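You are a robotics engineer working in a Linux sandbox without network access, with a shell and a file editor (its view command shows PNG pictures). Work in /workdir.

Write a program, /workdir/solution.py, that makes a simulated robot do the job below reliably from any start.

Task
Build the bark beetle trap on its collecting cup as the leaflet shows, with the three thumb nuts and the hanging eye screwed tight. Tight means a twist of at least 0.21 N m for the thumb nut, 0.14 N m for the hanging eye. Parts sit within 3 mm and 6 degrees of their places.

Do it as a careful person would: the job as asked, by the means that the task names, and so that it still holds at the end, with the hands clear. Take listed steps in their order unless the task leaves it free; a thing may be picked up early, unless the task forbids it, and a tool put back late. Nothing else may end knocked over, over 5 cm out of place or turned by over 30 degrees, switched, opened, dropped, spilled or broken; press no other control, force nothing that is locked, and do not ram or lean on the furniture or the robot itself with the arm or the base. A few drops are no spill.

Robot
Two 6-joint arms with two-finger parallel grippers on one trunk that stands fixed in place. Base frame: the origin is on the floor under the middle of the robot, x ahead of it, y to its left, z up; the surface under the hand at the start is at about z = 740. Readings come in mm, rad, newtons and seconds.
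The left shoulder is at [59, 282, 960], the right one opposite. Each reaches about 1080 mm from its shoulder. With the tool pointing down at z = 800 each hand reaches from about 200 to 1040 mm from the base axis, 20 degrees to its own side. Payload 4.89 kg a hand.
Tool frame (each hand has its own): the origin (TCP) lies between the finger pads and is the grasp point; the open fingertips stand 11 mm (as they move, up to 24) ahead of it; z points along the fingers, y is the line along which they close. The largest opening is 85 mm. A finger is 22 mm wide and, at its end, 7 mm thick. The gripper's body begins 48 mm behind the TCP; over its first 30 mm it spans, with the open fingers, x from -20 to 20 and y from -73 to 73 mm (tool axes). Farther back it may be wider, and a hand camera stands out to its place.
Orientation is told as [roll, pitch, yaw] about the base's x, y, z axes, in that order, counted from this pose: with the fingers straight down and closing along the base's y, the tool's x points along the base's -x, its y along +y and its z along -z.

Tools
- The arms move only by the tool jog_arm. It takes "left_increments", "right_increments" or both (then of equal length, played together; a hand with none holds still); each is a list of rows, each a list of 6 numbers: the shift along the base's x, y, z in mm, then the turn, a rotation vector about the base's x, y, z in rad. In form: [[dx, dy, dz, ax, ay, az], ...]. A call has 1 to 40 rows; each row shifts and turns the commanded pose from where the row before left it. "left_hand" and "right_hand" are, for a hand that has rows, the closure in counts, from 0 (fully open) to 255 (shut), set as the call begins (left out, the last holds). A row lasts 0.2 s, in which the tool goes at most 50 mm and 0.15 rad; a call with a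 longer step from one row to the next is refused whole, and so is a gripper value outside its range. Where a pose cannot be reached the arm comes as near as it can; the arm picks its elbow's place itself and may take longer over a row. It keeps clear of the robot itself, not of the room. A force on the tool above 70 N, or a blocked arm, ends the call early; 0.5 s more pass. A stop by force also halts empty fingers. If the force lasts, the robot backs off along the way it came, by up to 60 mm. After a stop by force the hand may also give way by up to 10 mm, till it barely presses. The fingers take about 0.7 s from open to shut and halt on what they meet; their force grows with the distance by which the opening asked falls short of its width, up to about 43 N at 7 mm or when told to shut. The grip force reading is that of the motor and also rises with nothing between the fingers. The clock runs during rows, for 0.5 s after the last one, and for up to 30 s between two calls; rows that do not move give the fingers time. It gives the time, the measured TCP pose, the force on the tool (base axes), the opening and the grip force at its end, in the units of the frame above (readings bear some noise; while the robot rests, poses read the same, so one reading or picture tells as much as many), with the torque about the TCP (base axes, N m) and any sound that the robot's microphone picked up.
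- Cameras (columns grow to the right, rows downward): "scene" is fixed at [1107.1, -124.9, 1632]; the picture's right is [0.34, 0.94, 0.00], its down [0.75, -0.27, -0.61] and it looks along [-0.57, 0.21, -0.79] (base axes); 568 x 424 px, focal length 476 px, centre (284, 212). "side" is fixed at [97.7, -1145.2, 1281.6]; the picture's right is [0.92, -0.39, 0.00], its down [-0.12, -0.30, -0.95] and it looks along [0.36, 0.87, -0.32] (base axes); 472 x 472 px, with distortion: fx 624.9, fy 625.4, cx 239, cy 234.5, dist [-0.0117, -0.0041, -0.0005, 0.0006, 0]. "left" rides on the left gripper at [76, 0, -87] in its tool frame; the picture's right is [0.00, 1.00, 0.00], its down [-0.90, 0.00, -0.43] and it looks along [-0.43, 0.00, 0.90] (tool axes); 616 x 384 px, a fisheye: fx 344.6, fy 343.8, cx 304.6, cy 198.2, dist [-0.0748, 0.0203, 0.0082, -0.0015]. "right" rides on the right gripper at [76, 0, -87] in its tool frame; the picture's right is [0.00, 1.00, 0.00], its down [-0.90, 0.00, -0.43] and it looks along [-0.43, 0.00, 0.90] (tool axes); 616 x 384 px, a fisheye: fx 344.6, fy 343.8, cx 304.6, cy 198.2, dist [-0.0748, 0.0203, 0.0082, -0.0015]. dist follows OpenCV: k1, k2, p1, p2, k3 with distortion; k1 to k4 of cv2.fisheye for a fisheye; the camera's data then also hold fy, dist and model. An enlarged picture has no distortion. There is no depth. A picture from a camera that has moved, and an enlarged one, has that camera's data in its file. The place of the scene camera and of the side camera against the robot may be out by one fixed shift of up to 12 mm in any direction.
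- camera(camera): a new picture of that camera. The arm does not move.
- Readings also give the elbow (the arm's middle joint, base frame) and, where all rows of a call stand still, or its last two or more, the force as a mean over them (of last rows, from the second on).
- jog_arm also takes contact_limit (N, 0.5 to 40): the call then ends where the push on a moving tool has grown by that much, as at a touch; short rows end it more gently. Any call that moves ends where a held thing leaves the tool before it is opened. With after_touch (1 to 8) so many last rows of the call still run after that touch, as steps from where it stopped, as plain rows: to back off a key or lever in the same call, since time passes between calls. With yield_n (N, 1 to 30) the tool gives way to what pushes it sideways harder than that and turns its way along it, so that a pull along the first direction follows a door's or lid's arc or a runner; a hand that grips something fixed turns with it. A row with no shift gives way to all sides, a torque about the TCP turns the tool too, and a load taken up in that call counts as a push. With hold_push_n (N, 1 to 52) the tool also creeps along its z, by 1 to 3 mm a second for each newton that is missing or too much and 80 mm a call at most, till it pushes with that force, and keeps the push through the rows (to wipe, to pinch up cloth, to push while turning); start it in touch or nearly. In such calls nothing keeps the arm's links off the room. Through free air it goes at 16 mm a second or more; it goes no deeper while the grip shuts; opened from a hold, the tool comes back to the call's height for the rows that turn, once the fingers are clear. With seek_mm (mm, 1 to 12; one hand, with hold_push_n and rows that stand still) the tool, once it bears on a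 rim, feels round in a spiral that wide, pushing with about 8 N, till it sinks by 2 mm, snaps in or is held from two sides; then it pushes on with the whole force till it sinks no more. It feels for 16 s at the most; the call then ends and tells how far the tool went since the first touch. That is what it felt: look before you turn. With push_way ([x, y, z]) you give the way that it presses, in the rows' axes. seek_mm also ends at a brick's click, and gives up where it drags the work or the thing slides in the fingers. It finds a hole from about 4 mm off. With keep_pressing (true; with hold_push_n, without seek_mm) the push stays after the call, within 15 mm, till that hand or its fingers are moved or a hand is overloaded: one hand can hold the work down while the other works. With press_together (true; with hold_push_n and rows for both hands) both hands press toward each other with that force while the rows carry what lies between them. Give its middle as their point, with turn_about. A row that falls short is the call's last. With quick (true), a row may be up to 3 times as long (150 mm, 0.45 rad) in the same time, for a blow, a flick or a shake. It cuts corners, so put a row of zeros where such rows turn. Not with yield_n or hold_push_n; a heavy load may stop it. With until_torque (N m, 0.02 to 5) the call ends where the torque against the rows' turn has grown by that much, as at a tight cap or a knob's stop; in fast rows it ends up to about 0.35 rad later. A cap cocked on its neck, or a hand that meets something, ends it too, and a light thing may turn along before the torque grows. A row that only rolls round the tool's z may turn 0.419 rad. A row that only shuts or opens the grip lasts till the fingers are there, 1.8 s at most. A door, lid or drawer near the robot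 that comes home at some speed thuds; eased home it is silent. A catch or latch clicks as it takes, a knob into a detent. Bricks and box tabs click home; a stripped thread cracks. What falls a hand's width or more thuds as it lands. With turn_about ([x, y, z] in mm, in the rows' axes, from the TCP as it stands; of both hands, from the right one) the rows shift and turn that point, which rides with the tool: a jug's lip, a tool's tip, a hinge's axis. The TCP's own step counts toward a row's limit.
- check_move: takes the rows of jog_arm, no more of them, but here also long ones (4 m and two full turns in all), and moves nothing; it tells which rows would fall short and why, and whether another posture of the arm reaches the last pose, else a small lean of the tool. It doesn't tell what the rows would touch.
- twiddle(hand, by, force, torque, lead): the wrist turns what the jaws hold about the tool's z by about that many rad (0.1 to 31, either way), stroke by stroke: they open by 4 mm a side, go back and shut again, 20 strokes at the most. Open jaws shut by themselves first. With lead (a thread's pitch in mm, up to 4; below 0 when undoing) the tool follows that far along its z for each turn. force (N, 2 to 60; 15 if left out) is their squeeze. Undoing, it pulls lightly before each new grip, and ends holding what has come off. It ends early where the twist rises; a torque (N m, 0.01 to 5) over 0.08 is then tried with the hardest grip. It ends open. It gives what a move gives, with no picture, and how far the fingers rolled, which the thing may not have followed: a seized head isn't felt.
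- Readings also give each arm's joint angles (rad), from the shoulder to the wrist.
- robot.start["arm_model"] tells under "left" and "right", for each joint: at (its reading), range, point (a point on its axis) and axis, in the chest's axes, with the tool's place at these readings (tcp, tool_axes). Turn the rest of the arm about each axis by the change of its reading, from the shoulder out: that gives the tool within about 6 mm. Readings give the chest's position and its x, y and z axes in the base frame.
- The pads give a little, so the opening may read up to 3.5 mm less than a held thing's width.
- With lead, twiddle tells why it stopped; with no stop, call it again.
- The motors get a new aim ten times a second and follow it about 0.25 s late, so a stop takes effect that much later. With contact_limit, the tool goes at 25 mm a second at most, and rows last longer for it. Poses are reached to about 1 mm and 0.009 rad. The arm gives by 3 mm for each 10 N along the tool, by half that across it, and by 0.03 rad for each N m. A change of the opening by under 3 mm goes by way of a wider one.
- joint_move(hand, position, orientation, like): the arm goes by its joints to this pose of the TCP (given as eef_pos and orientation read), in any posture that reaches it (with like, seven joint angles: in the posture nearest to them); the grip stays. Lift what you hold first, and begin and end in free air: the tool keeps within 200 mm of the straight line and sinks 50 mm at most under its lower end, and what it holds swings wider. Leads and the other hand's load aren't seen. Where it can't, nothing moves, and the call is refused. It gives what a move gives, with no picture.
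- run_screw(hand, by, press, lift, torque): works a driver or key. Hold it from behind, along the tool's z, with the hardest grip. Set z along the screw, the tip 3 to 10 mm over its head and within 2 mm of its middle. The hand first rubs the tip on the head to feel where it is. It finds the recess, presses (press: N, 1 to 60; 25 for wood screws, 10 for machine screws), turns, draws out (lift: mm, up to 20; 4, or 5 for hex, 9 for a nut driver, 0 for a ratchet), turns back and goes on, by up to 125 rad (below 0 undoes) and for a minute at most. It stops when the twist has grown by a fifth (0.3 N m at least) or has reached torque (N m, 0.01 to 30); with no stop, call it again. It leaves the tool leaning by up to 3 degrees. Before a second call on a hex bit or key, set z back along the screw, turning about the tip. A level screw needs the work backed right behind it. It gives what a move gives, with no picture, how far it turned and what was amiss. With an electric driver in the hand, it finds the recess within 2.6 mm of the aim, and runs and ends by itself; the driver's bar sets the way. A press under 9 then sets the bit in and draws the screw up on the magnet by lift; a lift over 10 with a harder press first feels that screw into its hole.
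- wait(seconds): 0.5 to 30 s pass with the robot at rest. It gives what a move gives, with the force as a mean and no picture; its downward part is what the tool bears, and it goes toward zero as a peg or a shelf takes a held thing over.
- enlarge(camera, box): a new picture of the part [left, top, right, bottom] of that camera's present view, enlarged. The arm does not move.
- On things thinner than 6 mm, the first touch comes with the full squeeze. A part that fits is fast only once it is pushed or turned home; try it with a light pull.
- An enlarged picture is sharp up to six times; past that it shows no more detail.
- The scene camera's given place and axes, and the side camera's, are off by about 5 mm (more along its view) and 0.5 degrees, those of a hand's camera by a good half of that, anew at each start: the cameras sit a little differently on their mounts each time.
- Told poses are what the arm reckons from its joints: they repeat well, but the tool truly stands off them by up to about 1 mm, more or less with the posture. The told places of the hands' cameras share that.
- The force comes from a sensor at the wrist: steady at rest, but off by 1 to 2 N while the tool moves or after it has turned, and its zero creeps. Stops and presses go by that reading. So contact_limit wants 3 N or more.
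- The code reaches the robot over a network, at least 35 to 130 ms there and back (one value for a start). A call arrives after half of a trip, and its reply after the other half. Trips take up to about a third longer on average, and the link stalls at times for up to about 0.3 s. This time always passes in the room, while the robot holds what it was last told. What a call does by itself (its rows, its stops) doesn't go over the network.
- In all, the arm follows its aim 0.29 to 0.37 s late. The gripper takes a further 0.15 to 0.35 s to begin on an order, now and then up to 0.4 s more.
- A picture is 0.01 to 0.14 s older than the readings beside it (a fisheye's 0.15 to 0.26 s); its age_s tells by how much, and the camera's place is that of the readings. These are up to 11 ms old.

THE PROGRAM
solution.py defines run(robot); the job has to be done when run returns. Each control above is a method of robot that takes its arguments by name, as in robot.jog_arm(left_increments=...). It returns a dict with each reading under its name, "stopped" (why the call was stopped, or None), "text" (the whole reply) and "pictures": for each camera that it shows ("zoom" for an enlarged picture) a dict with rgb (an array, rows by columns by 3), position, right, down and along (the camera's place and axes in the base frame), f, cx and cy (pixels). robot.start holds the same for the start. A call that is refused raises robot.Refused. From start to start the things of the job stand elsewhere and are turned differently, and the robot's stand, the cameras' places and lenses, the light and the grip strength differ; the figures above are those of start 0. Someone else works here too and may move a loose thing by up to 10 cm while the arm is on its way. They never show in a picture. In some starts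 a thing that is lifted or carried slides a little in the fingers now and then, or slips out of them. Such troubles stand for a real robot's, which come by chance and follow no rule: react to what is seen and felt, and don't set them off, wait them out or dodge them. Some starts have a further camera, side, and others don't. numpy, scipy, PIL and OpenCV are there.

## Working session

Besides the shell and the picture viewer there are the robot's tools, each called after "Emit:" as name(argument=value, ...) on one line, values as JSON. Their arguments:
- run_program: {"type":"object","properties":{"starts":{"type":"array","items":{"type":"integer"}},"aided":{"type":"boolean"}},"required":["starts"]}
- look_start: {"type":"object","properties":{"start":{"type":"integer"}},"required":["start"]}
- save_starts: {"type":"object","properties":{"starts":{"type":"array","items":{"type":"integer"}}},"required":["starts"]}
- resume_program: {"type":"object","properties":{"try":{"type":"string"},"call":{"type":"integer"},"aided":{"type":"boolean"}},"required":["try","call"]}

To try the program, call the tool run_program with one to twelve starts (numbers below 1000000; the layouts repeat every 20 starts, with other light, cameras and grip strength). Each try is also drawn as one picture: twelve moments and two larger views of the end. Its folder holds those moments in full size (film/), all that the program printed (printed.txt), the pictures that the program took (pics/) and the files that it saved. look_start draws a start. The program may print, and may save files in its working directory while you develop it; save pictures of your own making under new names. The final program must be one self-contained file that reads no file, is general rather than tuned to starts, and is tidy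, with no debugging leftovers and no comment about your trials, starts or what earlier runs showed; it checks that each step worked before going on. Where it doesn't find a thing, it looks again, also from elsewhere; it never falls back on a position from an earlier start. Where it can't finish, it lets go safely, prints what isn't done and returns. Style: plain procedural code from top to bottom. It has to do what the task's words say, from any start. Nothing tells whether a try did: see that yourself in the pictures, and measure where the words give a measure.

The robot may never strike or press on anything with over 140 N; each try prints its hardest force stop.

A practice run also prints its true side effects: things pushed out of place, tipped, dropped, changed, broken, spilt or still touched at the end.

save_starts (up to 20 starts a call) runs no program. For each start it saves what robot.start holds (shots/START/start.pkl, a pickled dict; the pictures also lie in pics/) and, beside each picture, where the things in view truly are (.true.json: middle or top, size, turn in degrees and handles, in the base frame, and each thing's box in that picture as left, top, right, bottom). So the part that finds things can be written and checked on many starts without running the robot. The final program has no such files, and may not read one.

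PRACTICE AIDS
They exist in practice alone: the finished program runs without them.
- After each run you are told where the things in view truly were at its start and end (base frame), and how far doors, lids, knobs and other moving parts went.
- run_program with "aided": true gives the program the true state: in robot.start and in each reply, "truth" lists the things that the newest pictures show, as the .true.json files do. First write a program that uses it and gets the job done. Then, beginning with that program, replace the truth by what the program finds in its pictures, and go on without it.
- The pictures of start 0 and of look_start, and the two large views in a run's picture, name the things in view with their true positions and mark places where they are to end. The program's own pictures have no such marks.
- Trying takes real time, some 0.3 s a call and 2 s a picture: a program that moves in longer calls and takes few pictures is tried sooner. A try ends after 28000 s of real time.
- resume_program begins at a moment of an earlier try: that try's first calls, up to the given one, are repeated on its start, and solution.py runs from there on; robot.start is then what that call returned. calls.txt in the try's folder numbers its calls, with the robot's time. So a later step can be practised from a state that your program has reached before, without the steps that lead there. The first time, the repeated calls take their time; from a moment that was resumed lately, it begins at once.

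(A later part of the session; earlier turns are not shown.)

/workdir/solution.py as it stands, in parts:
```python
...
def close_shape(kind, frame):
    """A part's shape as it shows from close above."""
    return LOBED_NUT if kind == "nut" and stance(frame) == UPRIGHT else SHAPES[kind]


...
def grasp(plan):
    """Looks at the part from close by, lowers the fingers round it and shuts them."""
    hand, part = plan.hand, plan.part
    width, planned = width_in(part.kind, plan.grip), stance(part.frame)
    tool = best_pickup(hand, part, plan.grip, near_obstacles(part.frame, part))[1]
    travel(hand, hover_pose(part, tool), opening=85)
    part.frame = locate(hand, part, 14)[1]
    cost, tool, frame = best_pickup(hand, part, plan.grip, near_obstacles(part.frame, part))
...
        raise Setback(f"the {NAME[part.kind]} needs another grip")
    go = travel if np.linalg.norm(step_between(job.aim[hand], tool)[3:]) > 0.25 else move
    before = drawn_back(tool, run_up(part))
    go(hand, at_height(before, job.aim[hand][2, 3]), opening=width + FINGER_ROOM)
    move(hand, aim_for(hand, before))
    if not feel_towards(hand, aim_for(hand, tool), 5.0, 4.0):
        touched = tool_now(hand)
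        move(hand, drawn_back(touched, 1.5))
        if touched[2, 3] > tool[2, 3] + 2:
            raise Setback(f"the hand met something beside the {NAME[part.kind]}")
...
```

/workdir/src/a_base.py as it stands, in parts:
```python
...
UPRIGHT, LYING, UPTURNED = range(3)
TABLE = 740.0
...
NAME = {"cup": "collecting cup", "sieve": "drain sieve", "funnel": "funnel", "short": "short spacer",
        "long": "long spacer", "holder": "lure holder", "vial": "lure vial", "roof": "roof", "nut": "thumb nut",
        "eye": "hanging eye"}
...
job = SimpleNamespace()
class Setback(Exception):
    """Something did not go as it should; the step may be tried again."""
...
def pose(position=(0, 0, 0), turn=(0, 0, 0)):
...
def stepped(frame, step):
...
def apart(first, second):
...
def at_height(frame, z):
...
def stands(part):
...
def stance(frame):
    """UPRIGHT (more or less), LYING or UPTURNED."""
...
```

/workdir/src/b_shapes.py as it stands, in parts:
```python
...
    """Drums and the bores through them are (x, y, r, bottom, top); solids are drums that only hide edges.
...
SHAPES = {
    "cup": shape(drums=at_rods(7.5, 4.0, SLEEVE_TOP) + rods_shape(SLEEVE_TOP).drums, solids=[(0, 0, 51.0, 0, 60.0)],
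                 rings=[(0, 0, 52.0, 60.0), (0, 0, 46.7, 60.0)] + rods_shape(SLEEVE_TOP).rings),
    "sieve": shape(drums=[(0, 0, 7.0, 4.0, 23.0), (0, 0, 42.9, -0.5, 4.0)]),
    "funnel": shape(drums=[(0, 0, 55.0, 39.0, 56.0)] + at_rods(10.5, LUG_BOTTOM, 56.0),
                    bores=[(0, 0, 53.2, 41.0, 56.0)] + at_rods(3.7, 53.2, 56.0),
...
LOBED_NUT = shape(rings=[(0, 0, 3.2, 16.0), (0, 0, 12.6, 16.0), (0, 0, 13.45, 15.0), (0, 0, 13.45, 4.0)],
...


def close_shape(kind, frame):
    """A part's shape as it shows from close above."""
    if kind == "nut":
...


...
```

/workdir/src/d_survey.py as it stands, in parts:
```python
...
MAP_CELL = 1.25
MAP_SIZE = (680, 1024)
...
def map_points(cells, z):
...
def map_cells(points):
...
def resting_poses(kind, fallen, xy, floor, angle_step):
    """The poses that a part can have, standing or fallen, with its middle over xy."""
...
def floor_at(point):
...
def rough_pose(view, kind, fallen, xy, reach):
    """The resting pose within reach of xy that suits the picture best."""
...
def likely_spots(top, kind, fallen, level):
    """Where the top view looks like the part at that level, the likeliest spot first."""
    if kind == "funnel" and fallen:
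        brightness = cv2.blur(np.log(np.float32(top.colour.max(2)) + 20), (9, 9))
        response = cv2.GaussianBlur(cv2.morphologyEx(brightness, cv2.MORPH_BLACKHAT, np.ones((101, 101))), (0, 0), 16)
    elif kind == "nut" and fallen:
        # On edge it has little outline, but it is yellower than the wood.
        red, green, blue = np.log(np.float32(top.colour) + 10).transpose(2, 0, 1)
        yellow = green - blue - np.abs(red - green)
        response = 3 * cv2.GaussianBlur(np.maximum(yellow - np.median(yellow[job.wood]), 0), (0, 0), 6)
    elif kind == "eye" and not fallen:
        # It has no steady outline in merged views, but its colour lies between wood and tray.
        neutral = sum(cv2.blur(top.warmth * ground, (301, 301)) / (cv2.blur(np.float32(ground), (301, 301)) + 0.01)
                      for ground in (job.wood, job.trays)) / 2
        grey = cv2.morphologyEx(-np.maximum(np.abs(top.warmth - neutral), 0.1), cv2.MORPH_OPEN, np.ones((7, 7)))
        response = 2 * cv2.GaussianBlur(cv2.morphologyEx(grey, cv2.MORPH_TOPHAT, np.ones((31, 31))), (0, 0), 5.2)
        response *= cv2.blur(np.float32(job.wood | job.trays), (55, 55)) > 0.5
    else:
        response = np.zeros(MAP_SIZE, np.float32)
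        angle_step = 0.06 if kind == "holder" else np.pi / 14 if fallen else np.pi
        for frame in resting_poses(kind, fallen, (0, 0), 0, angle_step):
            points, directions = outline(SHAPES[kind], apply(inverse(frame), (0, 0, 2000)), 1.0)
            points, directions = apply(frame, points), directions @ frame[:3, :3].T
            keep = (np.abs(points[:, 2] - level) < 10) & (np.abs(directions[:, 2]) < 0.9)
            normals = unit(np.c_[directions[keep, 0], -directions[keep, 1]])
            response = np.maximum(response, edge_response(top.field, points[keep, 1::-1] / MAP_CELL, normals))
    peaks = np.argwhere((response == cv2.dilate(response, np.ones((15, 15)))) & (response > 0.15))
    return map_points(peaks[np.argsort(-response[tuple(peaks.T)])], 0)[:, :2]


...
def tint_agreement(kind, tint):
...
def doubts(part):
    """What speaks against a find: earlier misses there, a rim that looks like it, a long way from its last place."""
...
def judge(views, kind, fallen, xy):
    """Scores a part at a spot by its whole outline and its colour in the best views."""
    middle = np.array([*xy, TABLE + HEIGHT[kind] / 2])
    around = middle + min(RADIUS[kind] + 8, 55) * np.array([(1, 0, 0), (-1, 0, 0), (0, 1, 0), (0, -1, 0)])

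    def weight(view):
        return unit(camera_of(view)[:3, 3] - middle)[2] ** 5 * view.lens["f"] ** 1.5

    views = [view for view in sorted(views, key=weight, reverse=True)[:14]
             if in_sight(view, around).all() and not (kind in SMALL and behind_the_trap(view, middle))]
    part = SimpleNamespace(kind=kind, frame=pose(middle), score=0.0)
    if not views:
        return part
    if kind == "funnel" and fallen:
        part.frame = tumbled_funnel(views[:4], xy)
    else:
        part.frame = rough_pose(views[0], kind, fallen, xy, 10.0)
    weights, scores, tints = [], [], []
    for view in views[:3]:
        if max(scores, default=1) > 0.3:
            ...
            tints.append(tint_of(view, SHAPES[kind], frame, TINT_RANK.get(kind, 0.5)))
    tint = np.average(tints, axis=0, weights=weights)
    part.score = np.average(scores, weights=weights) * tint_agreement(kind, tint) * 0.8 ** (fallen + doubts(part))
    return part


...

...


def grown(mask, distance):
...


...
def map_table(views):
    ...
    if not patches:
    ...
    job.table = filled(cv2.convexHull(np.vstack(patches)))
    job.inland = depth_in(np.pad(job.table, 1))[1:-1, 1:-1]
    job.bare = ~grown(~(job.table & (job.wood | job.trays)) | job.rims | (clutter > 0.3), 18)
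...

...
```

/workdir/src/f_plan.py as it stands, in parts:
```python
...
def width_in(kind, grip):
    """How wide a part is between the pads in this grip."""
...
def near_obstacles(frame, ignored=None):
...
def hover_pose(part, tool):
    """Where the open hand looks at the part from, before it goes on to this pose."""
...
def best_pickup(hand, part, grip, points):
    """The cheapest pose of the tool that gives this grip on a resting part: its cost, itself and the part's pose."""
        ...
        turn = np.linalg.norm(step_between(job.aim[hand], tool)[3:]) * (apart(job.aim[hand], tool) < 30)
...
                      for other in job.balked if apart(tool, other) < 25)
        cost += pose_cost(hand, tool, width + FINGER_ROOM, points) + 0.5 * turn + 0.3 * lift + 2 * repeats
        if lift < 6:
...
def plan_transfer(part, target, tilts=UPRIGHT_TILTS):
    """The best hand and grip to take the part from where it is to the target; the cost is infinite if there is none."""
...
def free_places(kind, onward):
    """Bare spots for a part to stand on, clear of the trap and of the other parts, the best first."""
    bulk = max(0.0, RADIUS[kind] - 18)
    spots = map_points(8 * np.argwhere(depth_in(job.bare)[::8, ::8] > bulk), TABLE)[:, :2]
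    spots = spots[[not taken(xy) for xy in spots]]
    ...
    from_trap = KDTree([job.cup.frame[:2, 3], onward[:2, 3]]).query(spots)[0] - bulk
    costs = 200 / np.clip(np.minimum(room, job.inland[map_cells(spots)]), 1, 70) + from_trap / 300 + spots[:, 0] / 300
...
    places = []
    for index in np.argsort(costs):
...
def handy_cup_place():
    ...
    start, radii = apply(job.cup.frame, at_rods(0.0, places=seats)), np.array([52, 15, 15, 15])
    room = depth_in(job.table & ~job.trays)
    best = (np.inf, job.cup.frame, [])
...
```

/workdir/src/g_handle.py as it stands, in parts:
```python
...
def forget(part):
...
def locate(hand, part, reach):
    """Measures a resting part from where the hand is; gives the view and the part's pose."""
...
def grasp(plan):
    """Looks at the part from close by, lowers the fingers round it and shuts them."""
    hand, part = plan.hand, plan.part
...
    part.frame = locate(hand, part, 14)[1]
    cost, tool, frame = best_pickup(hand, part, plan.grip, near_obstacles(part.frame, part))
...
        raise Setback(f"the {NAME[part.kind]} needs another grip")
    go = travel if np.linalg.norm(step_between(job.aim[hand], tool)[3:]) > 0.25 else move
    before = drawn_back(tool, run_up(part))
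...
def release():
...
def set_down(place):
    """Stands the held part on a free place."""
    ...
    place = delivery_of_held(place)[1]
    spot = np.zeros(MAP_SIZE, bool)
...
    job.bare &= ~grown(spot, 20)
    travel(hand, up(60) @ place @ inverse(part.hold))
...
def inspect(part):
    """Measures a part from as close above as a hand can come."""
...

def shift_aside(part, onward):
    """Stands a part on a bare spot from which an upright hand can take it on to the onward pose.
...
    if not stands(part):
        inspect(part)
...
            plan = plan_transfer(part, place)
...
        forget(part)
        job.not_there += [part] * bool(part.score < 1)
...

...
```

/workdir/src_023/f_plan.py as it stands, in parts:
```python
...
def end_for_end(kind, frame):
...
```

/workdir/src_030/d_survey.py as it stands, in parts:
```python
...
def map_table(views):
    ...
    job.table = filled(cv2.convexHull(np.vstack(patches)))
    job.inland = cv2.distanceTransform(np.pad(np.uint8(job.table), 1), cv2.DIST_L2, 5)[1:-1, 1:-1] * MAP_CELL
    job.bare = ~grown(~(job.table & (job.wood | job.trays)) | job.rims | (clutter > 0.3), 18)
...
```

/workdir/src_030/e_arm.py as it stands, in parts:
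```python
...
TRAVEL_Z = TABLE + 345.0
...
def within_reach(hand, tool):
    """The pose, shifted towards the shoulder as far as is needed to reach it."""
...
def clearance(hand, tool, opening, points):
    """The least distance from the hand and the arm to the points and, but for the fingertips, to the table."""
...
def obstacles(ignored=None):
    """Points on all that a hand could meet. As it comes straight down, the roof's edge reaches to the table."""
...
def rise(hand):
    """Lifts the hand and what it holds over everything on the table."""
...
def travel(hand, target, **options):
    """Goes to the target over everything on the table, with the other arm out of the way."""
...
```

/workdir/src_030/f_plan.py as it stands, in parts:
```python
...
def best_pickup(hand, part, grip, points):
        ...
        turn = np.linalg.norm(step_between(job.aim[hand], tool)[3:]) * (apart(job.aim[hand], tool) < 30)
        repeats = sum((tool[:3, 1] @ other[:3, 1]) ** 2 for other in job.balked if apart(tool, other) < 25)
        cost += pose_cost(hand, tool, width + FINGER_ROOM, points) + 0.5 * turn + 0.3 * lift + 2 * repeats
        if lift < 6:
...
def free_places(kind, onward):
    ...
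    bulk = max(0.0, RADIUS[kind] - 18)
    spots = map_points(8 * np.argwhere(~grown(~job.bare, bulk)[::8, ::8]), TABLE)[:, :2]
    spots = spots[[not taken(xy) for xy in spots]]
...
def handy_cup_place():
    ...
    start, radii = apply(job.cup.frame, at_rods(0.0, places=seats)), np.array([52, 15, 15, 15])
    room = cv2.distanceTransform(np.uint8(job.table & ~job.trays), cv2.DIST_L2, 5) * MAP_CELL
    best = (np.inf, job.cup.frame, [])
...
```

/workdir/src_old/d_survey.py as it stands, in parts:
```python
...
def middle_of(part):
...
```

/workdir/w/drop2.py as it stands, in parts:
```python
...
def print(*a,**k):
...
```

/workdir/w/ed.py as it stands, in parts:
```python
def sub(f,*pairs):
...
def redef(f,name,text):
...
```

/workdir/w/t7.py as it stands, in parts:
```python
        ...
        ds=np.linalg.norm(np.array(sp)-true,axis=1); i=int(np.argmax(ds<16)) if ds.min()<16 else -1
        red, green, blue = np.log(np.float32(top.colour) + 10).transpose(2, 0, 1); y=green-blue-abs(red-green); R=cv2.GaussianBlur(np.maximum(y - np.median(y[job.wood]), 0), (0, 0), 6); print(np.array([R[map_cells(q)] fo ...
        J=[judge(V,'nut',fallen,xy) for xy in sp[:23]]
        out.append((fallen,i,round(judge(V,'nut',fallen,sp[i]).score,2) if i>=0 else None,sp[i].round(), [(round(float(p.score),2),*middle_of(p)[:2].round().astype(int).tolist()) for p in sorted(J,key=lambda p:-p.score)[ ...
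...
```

View /workdir/w/a.png

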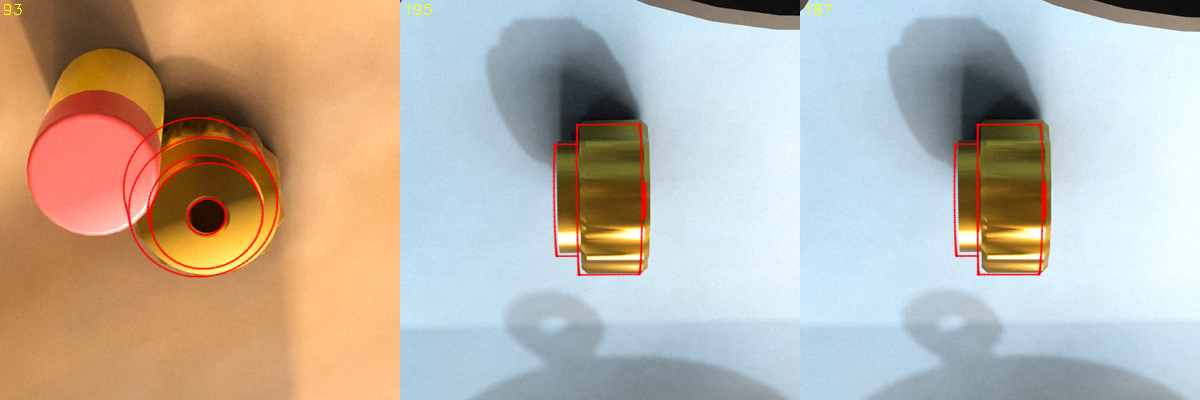

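```bash
cd /workdir && cat > w/e1.py <<'EOF'
exec(open('/workdir/w/ed.py').read())
sub('src/b_shapes.py',('''lobed=(12.6, 13.45))
''','''lobed=(12.6, 13.45))
FALLEN_NUT = shape(drums=[(0, 0, 13.7, 5.0, 15.0), (0, 0, 10.0, 0, 4.0)], solids=[(0, 0, 12.5, 4.0, 16.0)],
                   rings=[(0, 0, 3.2, 16.0), (0, 0, 12.6, 16.0), (0, 0, 13.0, 4.0), (0, 0, 3.4, 0)])
'''),('''    return LOBED_NUT if kind == "nut" and stance(frame) == UPRIGHT else SHAPES[kind]
''','''    if kind == "nut":
        return LOBED_NUT if stance(frame) == UPRIGHT else FALLEN_NUT
    return SHAPES[kind]
'''))
sub('src/d_survey.py',('''def grown(mask, distance):
    return cv2.distanceTransform(np.uint8(~mask), cv2.DIST_L2, 5) * MAP_CELL <= distance
''','''def depth_in(mask):
    """How far each cell of the map lies inside the mask."""
    return cv2.distanceTransform(np.uint8(mask), cv2.DIST_L2, 5) * MAP_CELL


def grown(mask, distance):
    return depth_in(~mask) <= distance
'''),('''cv2.distanceTransform(np.pad(np.uint8(job.table), 1), cv2.DIST_L2, 5)[1:-1, 1:-1] * MAP_CELL''','''depth_in(np.pad(job.table, 1))[1:-1, 1:-1]'''))
sub('src/f_plan.py',('''cv2.distanceTransform(np.uint8(job.table & ~job.trays), cv2.DIST_L2, 5) * MAP_CELL''','''depth_in(job.table & ~job.trays)'''),
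('''        repeats = sum((tool[:3, 1] @ other[:3, 1]) ** 2 for other in job.balked if apart(tool, other) < 25)
''','''        repeats = sum((tool[:3, 1] @ other[:3, 1]) ** 2 * (tool[:3, 2] @ other[:3, 2]) ** 4
                      for other in job.balked if apart(tool, other) < 25)
'''),
('''+ from_trap / 300 + spots[:, 0] / 300
''','''+ from_trap / 300 + spots[:, 0] / 300
    costs += 20 / np.minimum(5 + depth_in(job.bare)[map_cells(spots)] - bulk, 20)
'''),('''np.argwhere(~grown(~job.bare, bulk)[::8, ::8])''','''np.argwhere(depth_in(job.bare)[::8, ::8] > bulk)'''))
redef('src/g_handle.py','shift_aside','''
def shift_aside(part, onward):
    """Stands a part on a bare spot from which an upright hand can take it on to the onward pose.
    One that cannot be stood up from where it lies is laid where and as it can."""
    kind, posture = part.kind, stance(part.frame)
    places = free_places(kind, onward)
    if posture != UPRIGHT and job.bare[map_cells(middle_of(part))]:
        places.insert(0, at_height(pose(middle_of(part)), floor_at(middle_of(part))))
    stages = [(place, onward) for place in places if posture != UPTURNED]
    if posture != UPRIGHT:
        stages += [(lying, place) for place in places[:6]
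                   for lying in resting_poses(kind, True, place[:2, 3], place[2, 3], np.pi / 4)]
    if posture == UPTURNED:
        stages += [(end_for_end(kind, place), lying) for lying, place in stages]
    best = (np.inf, None, None)
    for rank, (place, following) in enumerate(stages):
        cost = 1.5 * stance(place) + 0.03 * rank
        if cost + 3 < best[0]:
            plan = plan_transfer(part, place)
            if cost + plan.cost < best[0]:
                cost += plan.cost + plan_transfer(SimpleNamespace(kind=kind, frame=place), following, [0.0]).cost
                best = min(best, (cost, plan, place), key=lambda option: option[0])
    if best[0] == np.inf:
        forget(part)
        job.not_there += [part] * bool(part.score < 1)
        raise Setback(f"neither hand can take the {NAME[kind]} from where it is")
    grasp(best[1])
    set_down(best[2])
''')
sub('src/g_handle.py',('''    kind, posture = part.kind, stance(part.frame)
''','''    if not stands(part):
        inspect(part)
    kind, posture = part.kind, stance(part.frame)
'''),('''    spot = np.zeros(MAP_SIZE, bool)
    spot[map_cells(place[:3, 3])] = True
''','''    spot = np.zeros(MAP_SIZE, bool)
    spot[map_cells(place[:3, 3])] = stance(place) == UPRIGHT
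'''),
('''    width, planned = width_in(part.kind, plan.grip), stance(part.frame)
    tool = best_pickup(hand, part, plan.grip, near_obstacles(part.frame, part))[1]
    travel(hand, hover_pose(part, tool), opening=85)
    part.frame = locate(hand, part, 14)[1]
    cost, tool, frame = best_pickup(hand, part, plan.grip, near_obstacles(part.frame, part))
    if cost == np.inf or stance(part.frame) != planned:
        raise Setback(f"the {NAME[part.kind]} needs another grip")
''','''    width, expected = width_in(part.kind, plan.grip), SimpleNamespace(**vars(part))
    planned = best_pickup(hand, part, plan.grip, near_obstacles(part.frame, part))
    travel(hand, hover_pose(part, planned[1]), opening=85)
    part.frame = locate(hand, part, 14)[1]
    cost, tool, frame = best_pickup(hand, part, plan.grip, near_obstacles(part.frame, part))
    if cost == np.inf and expected.score == 1 and np.linalg.norm(middle_of(part) - middle_of(expected)) < 4:
        cost, tool, frame = planned  # Two close looks differ by that much.
    if cost == np.inf or stance(part.frame) != stance(expected.frame):
        raise Setback(f"the {NAME[part.kind]} needs another grip")
'''))
sub('w/t7.py',("        J=[","        red, green, blue = np.log(np.float32(top.colour) + 10).transpose(2, 0, 1); y=green-blue-abs(red-green); R=cv2.GaussianBlur(np.maximum(y - np.median(y[job.wood]), 0), (0, 0), 6); print(np.array([R[map_cells(q)] for q in sp[:6]]))\n        J=["))
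EOF
python3 w/e1.py; python3 -c "
import cv2,numpy as np; print(cv2.distanceTransform(np.ones((680,1024),np.uint8),cv2.DIST_L2,5).min()*1.25)"; python3 w/t5.py 141 145 146 149 > w/p1.txt 2>&1 & python3 w/t7.py | sed 's/np.float64//g; s/array//g'; wait; cat w/p1.txt
```

```text
inf
[0.37]
False 166 201 28 20 (True, 0, (0.32), ([446., -38.]), [(0.32, 448, -47)])
[0.34 0.08 0.06 0.06 0.06 0.05]
False 168 286 28 19 (True, 0, (0.39), ([ 644., -384.]), [(0.39, 644, -383), (0.17, 702, -16), (0.1, 657, 483), (0.03, 669, -48)])
[0.24 0.07 0.06 0.06 0.06 0.06]
False 168 137 28 20 (True, 0, (0.43), ([ 728., -292.]), [(0.43, 733, -291), (0.2, 781, -142), (0.11, 702, -11), (0.09, 803, -21)])
[0.49 0.36 0.06 0.06 0.05]
False 165 303 28 18 (True, 1, (0.22), ([ 594., -419.]), [(0.22, 598, -416), (0.1, 770, -228), (0.09, 646, 637), (0.05, 640, 566)])
[0.53 0.07 0.07 0.07 0.06 0.06]
False 159 169 28 20 (True, 0, (0.12), ([ 649., -189.]), [(0.15, 405, 620), (0.12, 402, 639), (0.12, 647, -184), (0.1, 402, 687)])
[0.24 0.13 0.12 0.11 0.11 0.1 ]
False 161 259 28 20 (True, 0, (0.21), ([ 618., -281.]), [(0.21, 613, -282), (0.2, 428, -310), (0.18, 405, -54), (0.13, 407, 616)])
[0.53 0.39 0.1  0.09 0.09 0.08]
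False 165 175 4 18 (True, 0, (0.2), ([ 770., -226.]), [(0.28, 687, 67), (0.27, 599, -419), (0.26, 572, -3), (0.22, 704, -98)])
141 2 [661.  -2.] 31 nuL~2.34>(534,264) nuL~0.80>(540,-250) nu 13
141 2 [ 726. -471.] 56 nu~2.34>(534,-256) nu~0.80>(570,300) nuL 6
141 2 [ 660. -422.] 17 nu~2.34>(534,-256) nu~0.80>(570,300) nuL 8
141 2 [683. -80.] 26 nu~2.34>(534,-256) nu~0.80>(570,300) nuL 8
141 1 [ 747. -450.] 35 nu~1.57>(534,-256) nu~0.80>(570,300) nuL 3
145 2 [ 518. -422.] 36 nu~2.34>(656,-246) nu~0.80>(680,310) nuL 2
145 2 [789. -28.] 17 neither hand can tak no thumb nut is to b no thumb nut is to b 112
145 2 [577.  83.] 46 nuL~2.34>(644,-234) nu~0.80>(680,310) nuL 6
145 2 [ 573. -423.] 17 nu~2.34>(656,-246) nu~0.80>(680,310) nuL 4
145 1 [856.   7.] 59 nuL~1.57>(686,304) nuL~0.80>(650,-240) nu 4
146 2 [ 593. -166.] 81 nu~2.34>(496,-196) nuL~0.80>(420,140) nuL 14
146 2 [ 544. -413.] 56 nu~2.34>(496,-196) nuL~0.80>(420,140) nuL 10
146 2 [ 494. -408.] 52 nu~2.34>(496,-196) nuL~0.80>(420,140) nuL 7
146 2 [ 559. -206.] 115 nu~2.14>(414,134) nuL~0.80[1.9]>(550,230) nuL 17
146 1 [ 530. -399.] 42 nu~0.80>(420,140) nuL 1
149 2 [ 918. -413.] 15 neither hand can tak no thumb nut is to b no thumb nut is to b 34
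149 2 [ 554. -158.] 41 nu~2.34>(686,-206) nu~0.80>(590,160) nuL 3
149 2 [ 553. -328.] 42 nu~2.34>(686,-206) nu~0.80>(590,160) nuL 2
149 2 [ 882. -396.] 24 nu~2.34>(686,-206) nu~0.80>(590,160) nuL 2
149 1 [ 615. -152.] 20 nu~0.80[1.3]>(680,-200) nu 1<string>:2: RuntimeWarning: overflow encountered in scalar multiply
```

```bash
cd /workdir && cat > w/e1.py <<'EOF'
exec(open('/workdir/w/ed.py').read())
sub('src/d_survey.py',('response = 3 * cv2.GaussianBlur(np.maximum(yellow','response = cv2.GaussianBlur(np.maximum(yellow'),
('''        part.frame = rough_pose(views[0], kind, fallen, xy, 10.0)
''','''        part.frame = rough_pose(views[0], kind, fallen, xy, 6.0 if by_colour else 10.0)
'''),('''    if kind == "funnel" and fallen:
        part.frame = tumbled''','''    by_colour = kind == "nut" and fallen
    if kind == "funnel" and fallen:
        part.frame = tumbled'''),
('''    tint = np.average(tints, axis=0, weights=weights)
    part.score = np.average(scores, weights=weights) * tint_agreement(kind, tint) * 0.8 ** (fallen + doubts(part))
''','''    score, tint = (np.average(values, axis=0, weights=weights) for values in (scores, tints))
    part.score = (score + 0.25 * by_colour) * tint_agreement(kind, tint) * 0.8 ** (fallen + doubts(part))
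'''))
sub('src/g_handle.py',('''    spot = np.zeros(MAP_SIZE, bool)
    spot[map_cells(place[:3, 3])] = stance(place) == UPRIGHT
    job.bare &= ~grown(spot, 20)
''','''    if stance(place) == UPRIGHT:
        spot = np.zeros(MAP_SIZE, bool)
        spot[map_cells(place[:3, 3])] = True
        job.bare &= ~grown(spot, 20)
'''))
EOF
python3 w/e1.py; cat > w/drop3.py <<'EOF'
_put,_run=put,run
DROPS={}
def put(seat):
    p=job.held; h=p.hand; i=len(job.fitted)
    if not DROPS.get(i): return _put(seat)
    DROPS[i]-=1; tilt=RNG.uniform(.5,.9)*(p.kind=='nut'); a=RNG.uniform(0,6.28); z=TABLE+RNG.uniform(130,220)
    rise(h); t=stepped(job.aim[h],np.r_[0,0,0,tilt*np.cos(a),tilt*np.sin(a),0])
    if job.inland[map_cells(t[:3,3])]<110:
        c=map_points(np.argwhere((job.inland>110)&job.trays)[::7],0)[:,:2]; t[:2,3]=c[np.linalg.norm(c-t[:2,3],axis=1).argmin()]
    t=within_reach(h,t)
    while z<TRAVEL_Z and clearance(h,at_height(t,z),60,obstacles())<40: z+=20
    travel(h,at_height(t,z)); release(); raise Setback(f'X {p.kind} z{z-TABLE:.0f}')
_p2=print
def print(*a,**k):
    if 'file' not in k and a[0].startswith('Setback'): a=(a[0].replace('the ','').replace('thumb ','').replace('hanging ',''),)
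    _p2(*a,**k)
def run(robot):
    global RNG
    RNG=np.random.default_rng(int(robot.start['pictures']['scene']['rgb'].sum()))
    DROPS.update({int(RNG.choice([2,4,7,11,12,14])):1,16:1,18:1,19:1}); _run(robot)
EOF
python3 w/plan.py 0 1 2 3 4 5 6 7 8 9 > w/p1.txt 2>&1 & python3 w/plan.py 10 11 12 13 14 15 16 17 18 19 > w/p2.txt 2>&1; wait; cat w/p1.txt w/p2.txt | sed -E 's/ (si|fu|fuL|sh|shL|ho|vi|viL|lo|loL|roL|nu|nuL|ey|eyL)(\^[0-9]+)?( |$)/ \3/g' | sed -E 's/ (si|fu|fuL|sh|shL|ho|vi|viL|lo|loL|roL|nu|nuL|ey|eyL)(\^[0-9]+)?( |$)/ \3/g' | tr -s ' ' | cut -c1-260; python3 w/mock.py 2 | tail -2
```

```text
0 13s fuL(1.4) sh~.15^76 loL[2.0] 
1 15s fuL(1.4) vi~.15 nu[4.0] ey[1.6]
2 9s shL>(690,400) cuL[1.6](751,58)>(661,48) fuL(1.4) shL~.15^76 lo~.30 lo~.15 nu[2.5] 
3 12s fuL(1.4) loL~.15[2.1] nu~.15>(510,-150) 
4 11s shL>(580,150) shL>(600,620) cuL[1.6](791,51)>(691,31) fuL(1.4) shL~.45^20 lo~.45 lo~.15 
5 36s fuL(1.4) shL~.15^76 sh~1.00 loL~.30 nu~.15[2.3]>(560,80) nuL~.60>(640,-240) 
6 10s fuL(1.4) nu[1.4] 
7 12s fuL(1.4) shL~.15^76 nu[1.6] 
8 13s fuL(1.4) lo~.15[2.8] nu>(610,-150) nu[2.1] 
9 12s cu[1.6](717,65)>(697,25) fuL(1.4) shL~.15^76 sh~.30^76 sh~.30[1.4]^32 loL~.15 loL~.30 ey[5.0]
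10 13s fuL(1.4) sh~.15^76 
11 11s fuL(1.4) loL~.30 nu[2.9] 
12 13s fuL(1.4) loL[1.8] nuL>(400,-70) 
13 12s fuL(1.4) sh~.15^76 lo~.15 
14 11s cuL[1.6](649,71)>(639,71) fuL(1.4) sh~.15^76 shL~.30^32 lo~.15 loL~.15 
15 11s fuL(1.4) 
16 11s fuL(1.4) lo~.80 ey[1.8]>(370,70) 
17 16s fuL(1.4) sh~1.00 lo~.15[1.5] nu~.15>(550,-190) 
18 12s cu[1.6](658,55)>(648,45) fuL(1.4) 
19 12s fuL(1.4) 
The trap is built.
2 calls 619 pics 162 t 1179.1000000000001
```

```bash
cd /workdir && ls && wc -l src/*.py && cat w/build.sh && cat src/a_base.py src/b_shapes.py
```

```text
__pycache__
pics
runs
shots
solution.py
src
src_023
src_024
src_026
src_030
src_old
start0
w
  133 src/a_base.py
  139 src/b_shapes.py
  208 src/c_vision.py
  323 src/d_survey.py
  289 src/e_arm.py
  193 src/f_plan.py
  430 src/g_handle.py
  175 src/h_screw.py
 1890 total
#!/bin/bash
# build.sh [extra files]
cd /workdir; cat src/[a-y]_*.py "$@" > solution.py; python3 -m py_compile solution.py
"""Builds the bark beetle trap on its collecting cup, in the order of the leaflet.

Lengths are in mm and angles in rad. A pose is a 4 x 4 matrix. A part's own frame has its origin
in the middle of its underside and its z along its axis.
"""
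from types import SimpleNamespace

import cv2
import numpy as np
from numpy.lib.stride_tricks import sliding_window_view
from scipy.optimize import least_squares
from scipy.spatial import KDTree
from scipy.spatial.transform import Rotation

HANDS = ("left", "right")
SIDE = {"left": 1.0, "right": -1.0}
OTHER = {"left": "right", "right": "left"}
UPRIGHT, LYING, UPTURNED = range(3)
TABLE = 740.0
TRAY_FLOOR = 4.0
THIRD = 2 * np.pi / 3
ROD_CIRCLE = 70.0
ROD_XY = [(ROD_CIRCLE * np.cos(i * THIRD), ROD_CIRCLE * np.sin(i * THIRD)) for i in range(3)]
ROD_TOP = 256.0
SLEEVE_TOP = 90.0
LUG_BOTTOM = 52.0
PLATE = 4.0
STUD_TOP = 44.0
BOSS_TOP = 34.0
HEIGHT = {"cup": 60.0, "sieve": 24.0, "funnel": 56.0, "short": 40.0, "long": 50.0, "holder": 22.0,
          "vial": 40.0, "roof": STUD_TOP, "nut": 16.0, "eye": 46.0}
RADIUS = {"cup": 84.0, "sieve": 44.0, "funnel": 81.0, "short": 8.0, "long": 8.0, "holder": 81.0,
          "vial": 10.0, "roof": 84.0, "nut": 14.0, "eye": 17.5}
NAME = {"cup": "collecting cup", "sieve": "drain sieve", "funnel": "funnel", "short": "short spacer",
        "long": "long spacer", "holder": "lure holder", "vial": "lure vial", "roof": "roof", "nut": "thumb nut",
        "eye": "hanging eye"}
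# Of the threaded parts: how far they screw down, and the twist (N m) that counts as tight.
THREAD = {"nut": 6.0, "eye": 3.0}
TIGHT = {"nut": 0.21, "eye": 0.14}

job = SimpleNamespace()


class Setback(Exception):
    """Something did not go as it should; the step may be tried again."""


class GiveUp(Exception):
    """A step has failed too often."""


# ---------------------------------------------------------------- geometry

def pose(position=(0, 0, 0), turn=(0, 0, 0)):
    result = np.eye(4)
    result[:3, :3] = Rotation.from_rotvec(turn).as_matrix()
    result[:3, 3] = position
    return result


def yawed(angle):
    return pose(turn=(0, 0, angle))


def up(height):
    return pose((0, 0, height))


def apply(frame, points):
    return np.asarray(points, float) @ frame[:3, :3].T + frame[:3, 3]


def inverse(frame):
    return np.linalg.inv(frame)


def unit(vectors):
    return vectors / (np.linalg.norm(vectors, axis=-1, keepdims=True) + 1e-12)


def step_between(first, second):
    """The shift and the turn, in base axes, that lead from one pose to another."""
    turn = Rotation.from_matrix(second[:3, :3] @ first[:3, :3].T).as_rotvec()
    return np.r_[second[:3, 3] - first[:3, 3], turn]


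def stepped(frame, step):
    result = pose(turn=step[3:]) @ frame
    result[:3, 3] = frame[:3, 3] + step[:3]
    return result


def apart(first, second):
    return float(np.linalg.norm(first[:2, 3] - second[:2, 3]))


def lean_of(frame):
    return float(np.arccos(np.clip(frame[2, 2], -1, 1)))


def levelled(frame):
    return pose(frame[:3, 3], (0, 0, np.arctan2(frame[1, 0], frame[0, 0])))


def at_height(frame, z):
    return up(z - frame[2, 3]) @ frame


def spins(frame, step, span=2 * np.pi):
    return [frame @ yawed(angle) for angle in np.arange(0, span - 0.01, step)]


def end_for_end(kind, frame):
    return frame @ pose((0, 0, HEIGHT[kind]), (np.pi, 0, 0))


def stands(part):
    return lean_of(part.frame) < 0.1


def stance(frame):
    """UPRIGHT (more or less), LYING or UPTURNED."""
    return int(lean_of(frame) / 1.2)


def lies(part):
    return stance(part.frame) == LYING


def middle_of(part):
    return apply(part.frame, (0, 0, HEIGHT[part.kind] / 2))


# ---------------------------------------------------------------- the shapes of the parts

def shape(drums=(), bores=(), rings=(), bars=(), solids=(), hoop=None, lobed=()):
    """Drums and the bores through them are (x, y, r, bottom, top); solids are drums that only hide edges.
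    Rings (x, y, r, z) and bars (two points) are further edges; a hoop (z, radius, tube radius) stands upright.
    Edges whose radius is among the lobed ones run in twelve waves."""
    return SimpleNamespace(drums=list(drums), bores=list(bores), rings=list(rings), bars=list(bars),
                           solids=list(drums) + list(solids), hoop=hoop, lobed=lobed)


def at_rods(*figures, places=ROD_XY):
    return [(x, y, *figures) for x, y in places]


def spokes(inner, outer, half_width, z):
    return [apply(yawed(i * THIRD), [(inner, y, z), (outer, y, z)])
            for i in range(3) for y in (-half_width, half_width)]


def rods_shape(bare_from, places=ROD_XY, top=ROD_TOP):
    return shape(drums=at_rods(3.0, bare_from, top - 2.0, places=places), rings=at_rods(2.0, top, places=places))


def spacer_shape(length):
    return shape(drums=[(0, 0, 8.0, 0, length)], rings=[(0, 0, 4.4, 0), (0, 0, 4.4, length)])


SHAPES = {
    "cup": shape(drums=at_rods(7.5, 4.0, SLEEVE_TOP) + rods_shape(SLEEVE_TOP).drums, solids=[(0, 0, 51.0, 0, 60.0)],
                 rings=[(0, 0, 52.0, 60.0), (0, 0, 46.7, 60.0)] + rods_shape(SLEEVE_TOP).rings),
    "sieve": shape(drums=[(0, 0, 7.0, 4.0, 23.0), (0, 0, 42.9, -0.5, 4.0)]),
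    "funnel": shape(drums=[(0, 0, 55.0, 39.0, 56.0)] + at_rods(10.5, LUG_BOTTOM, 56.0),
                    bores=[(0, 0, 53.2, 41.0, 56.0)] + at_rods(3.7, 53.2, 56.0),
                    solids=[(0, 0, 52.0, 37.0, 40.0), (0, 0, 34.0, 24.0, 37.0), (0, 0, 15.5, 0, 24.0)]),
    "holder": shape(drums=[(0, 0, 15.0, 0, 22.0)] + at_rods(10.5, 0, PLATE), bores=at_rods(3.7, 1.2, PLATE),
                    bars=spokes(18, 60, 6.0, PLATE), rings=[(0, 0, 11.85, 22.0)]),
    "roof": shape(drums=[(0, 0, 12.8, 15.5, BOSS_TOP - 0.3), (0, 0, 84.0, 1, PLATE), (0, 0, 3.0, BOSS_TOP, STUD_TOP - 1.5)],
                  bores=at_rods(3.7, 1.0, 4.7), rings=[(0, 0, 2.0, STUD_TOP)]),
    "short": spacer_shape(40.0),
    "long": spacer_shape(50.0),
    "vial": shape(drums=[(0, 0, 10.0, 0, 39.5)], rings=[(0, 0, 10.0, 28.0)]),
    "nut": shape(drums=[(0, 0, 13.4, 4.0, 15.0), (0, 0, 10.0, 0, 4.0)], rings=[(0, 0, 3.1, 16.0), (0, 0, 3.4, 0)]),
    "eye": shape(drums=[(0, 0, 11.0, 0, 12.0)], hoop=(29.0, 13.5, 4.0)),
}
LOBED_NUT = shape(rings=[(0, 0, 3.2, 16.0), (0, 0, 12.6, 16.0), (0, 0, 13.45, 15.0), (0, 0, 13.45, 4.0)],
                  solids=[(0, 0, 12.8, 4.0, 15.0)], lobed=(12.6, 13.45))
FALLEN_NUT = shape(drums=[(0, 0, 13.7, 5.0, 15.0), (0, 0, 10.0, 0, 4.0)], solids=[(0, 0, 12.5, 4.0, 16.0)],
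                   rings=[(0, 0, 3.2, 16.0), (0, 0, 12.6, 16.0), (0, 0, 13.0, 4.0), (0, 0, 3.4, 0)])


def close_shape(kind, frame):
    """A part's shape as it shows from close above."""
    if kind == "nut":
        return LOBED_NUT if stance(frame) == UPRIGHT else FALLEN_NUT
    return SHAPES[kind]


def trap_shape():
    """The cup with all that has been fitted to it."""
    whole = shape()
    for kind, (dx, dy, dz) in [("cup", (0, 0, 0))] + [(part.kind, part.seat[:3, 3]) for part in job.fitted]:
        whole.bars += [bar + (dx, dy, dz) for bar in SHAPES[kind].bars]
        for name in ("drums", "bores", "rings", "solids"):
            getattr(whole, name).extend((x + dx, y + dy, radius, *(z + dz for z in levels))
                                        for x, y, radius, *levels in getattr(SHAPES[kind], name))
    return whole


def covers():
    """The fitted parts that overhang the cup, from the lowest up."""
    return [part for part in job.fitted if part.kind in ("funnel", "roof")]


def hidden_by(form, points, eye):
    """Which points the form's solids hide from the eye; all in the form's frame."""
    hidden = np.zeros(len(points), bool)
    rays = eye - points + 1e-9
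    for x, y, radius, bottom, top in form.solids:
        start = points[:, :2] - (x, y)
        a = (rays[:, :2] ** 2).sum(1)
        b = (start * rays[:, :2]).sum(1)
        root = np.sqrt(np.maximum(b * b - a * ((start ** 2).sum(1) - (radius - 0.05) ** 2), 0))
        caps = np.sort((np.array([[bottom + 0.05], [top - 0.05]]) - points[:, 2]) / rays[:, 2], axis=0)
        enters = np.maximum(np.maximum((-b - root) / a, caps[0]), 0)
        leaves = np.minimum(np.minimum((-b + root) / a, caps[1]), 1)
        blocked = enters < leaves
        for bore in form.bores:
            if bottom <= bore[3] < top and np.hypot(bore[0] - x, bore[1] - y) + bore[2] < radius:
                ends = points[:, :2] + np.array([enters, leaves])[..., None] * rays[:, :2]
                blocked &= np.linalg.norm(ends - bore[:2], axis=2).max(0) > bore[2] + 0.01
        hidden |= blocked
    if form.hoop:
        offsets = hoop_line(form.hoop, 24)[0][None] - points[:, None]
        along = np.maximum((offsets * unit(rays)[:, None]).sum(2), 0)
        gaps = np.linalg.norm(offsets - along[..., None] * unit(rays)[:, None], axis=2)
        hidden |= gaps.min(1) < form.hoop[2] - 0.2
    return hidden


def hoop_line(hoop, count):
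    angles = np.linspace(0, 2 * np.pi, count, endpoint=False)
    cos, sin = np.cos(angles), np.sin(angles)
    radii = hoop[1] + 0.19 * np.cos(12 * angles)  # It has twelve corners.
    return np.c_[radii * cos, 0 * cos, hoop[0] + radii * sin], np.c_[-sin, 0 * cos, cos]


def outline(form, eye, spacing):
    """Points on the edges that the eye sees, with their directions; all in the form's frame."""
    points, directions = [], []
    rings = form.rings + [(x, y, radius, z) for x, y, radius, *ends in form.drums + form.bores for z in ends]
    bars = list(form.bars)
    for x, y, radius, bottom, top in form.drums:
        distance = np.hypot(eye[0] - x, eye[1] - y)
        if distance > 1.5 * radius:
            for sign in (-1, 1):
                angle = np.arctan2(eye[1] - y, eye[0] - x) + sign * np.arccos(radius / distance)
                foot = (x + radius * np.cos(angle), y + radius * np.sin(angle))
                bars.append(np.array([(*foot, bottom), (*foot, top)]))
    for x, y, radius, z in rings:
        angles = np.linspace(0, 2 * np.pi, max(14, int(20 * np.sqrt(radius) / spacing)), endpoint=False)
        cos, sin = np.cos(angles), np.sin(angles)
        depth = 0.04 * (radius in form.lobed)
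        radii, slope = radius * (1 + depth * np.cos(12 * angles)), -12 * depth * np.sin(12 * angles)
        points.append(np.c_[x + radii * cos, y + radii * sin, z + 0 * cos])
        directions.append(unit(np.c_[slope * cos - sin, slope * sin + cos, 0 * cos]))
    for start, end in bars:
        count = int(np.linalg.norm(np.cross(end - start, unit(eye - end))) / spacing) + 1
        points.append(start + np.outer((np.arange(count) + 0.5) / count, end - start))
        directions.append(np.tile(unit(end - start), (count, 1)))
    if form.hoop:
        middles, tangents = hoop_line(form.hoop, int(2 * np.pi * form.hoop[1] / spacing))
        for sign in (-1, 1):
            points.append(middles + sign * form.hoop[2] * unit(np.cross(tangents, eye - middles)))
            directions.append(tangents)
    points, directions = np.vstack(points), np.vstack(directions)
    seen = ~hidden_by(form, points, eye)
    return points[seen], directions[seen]
```

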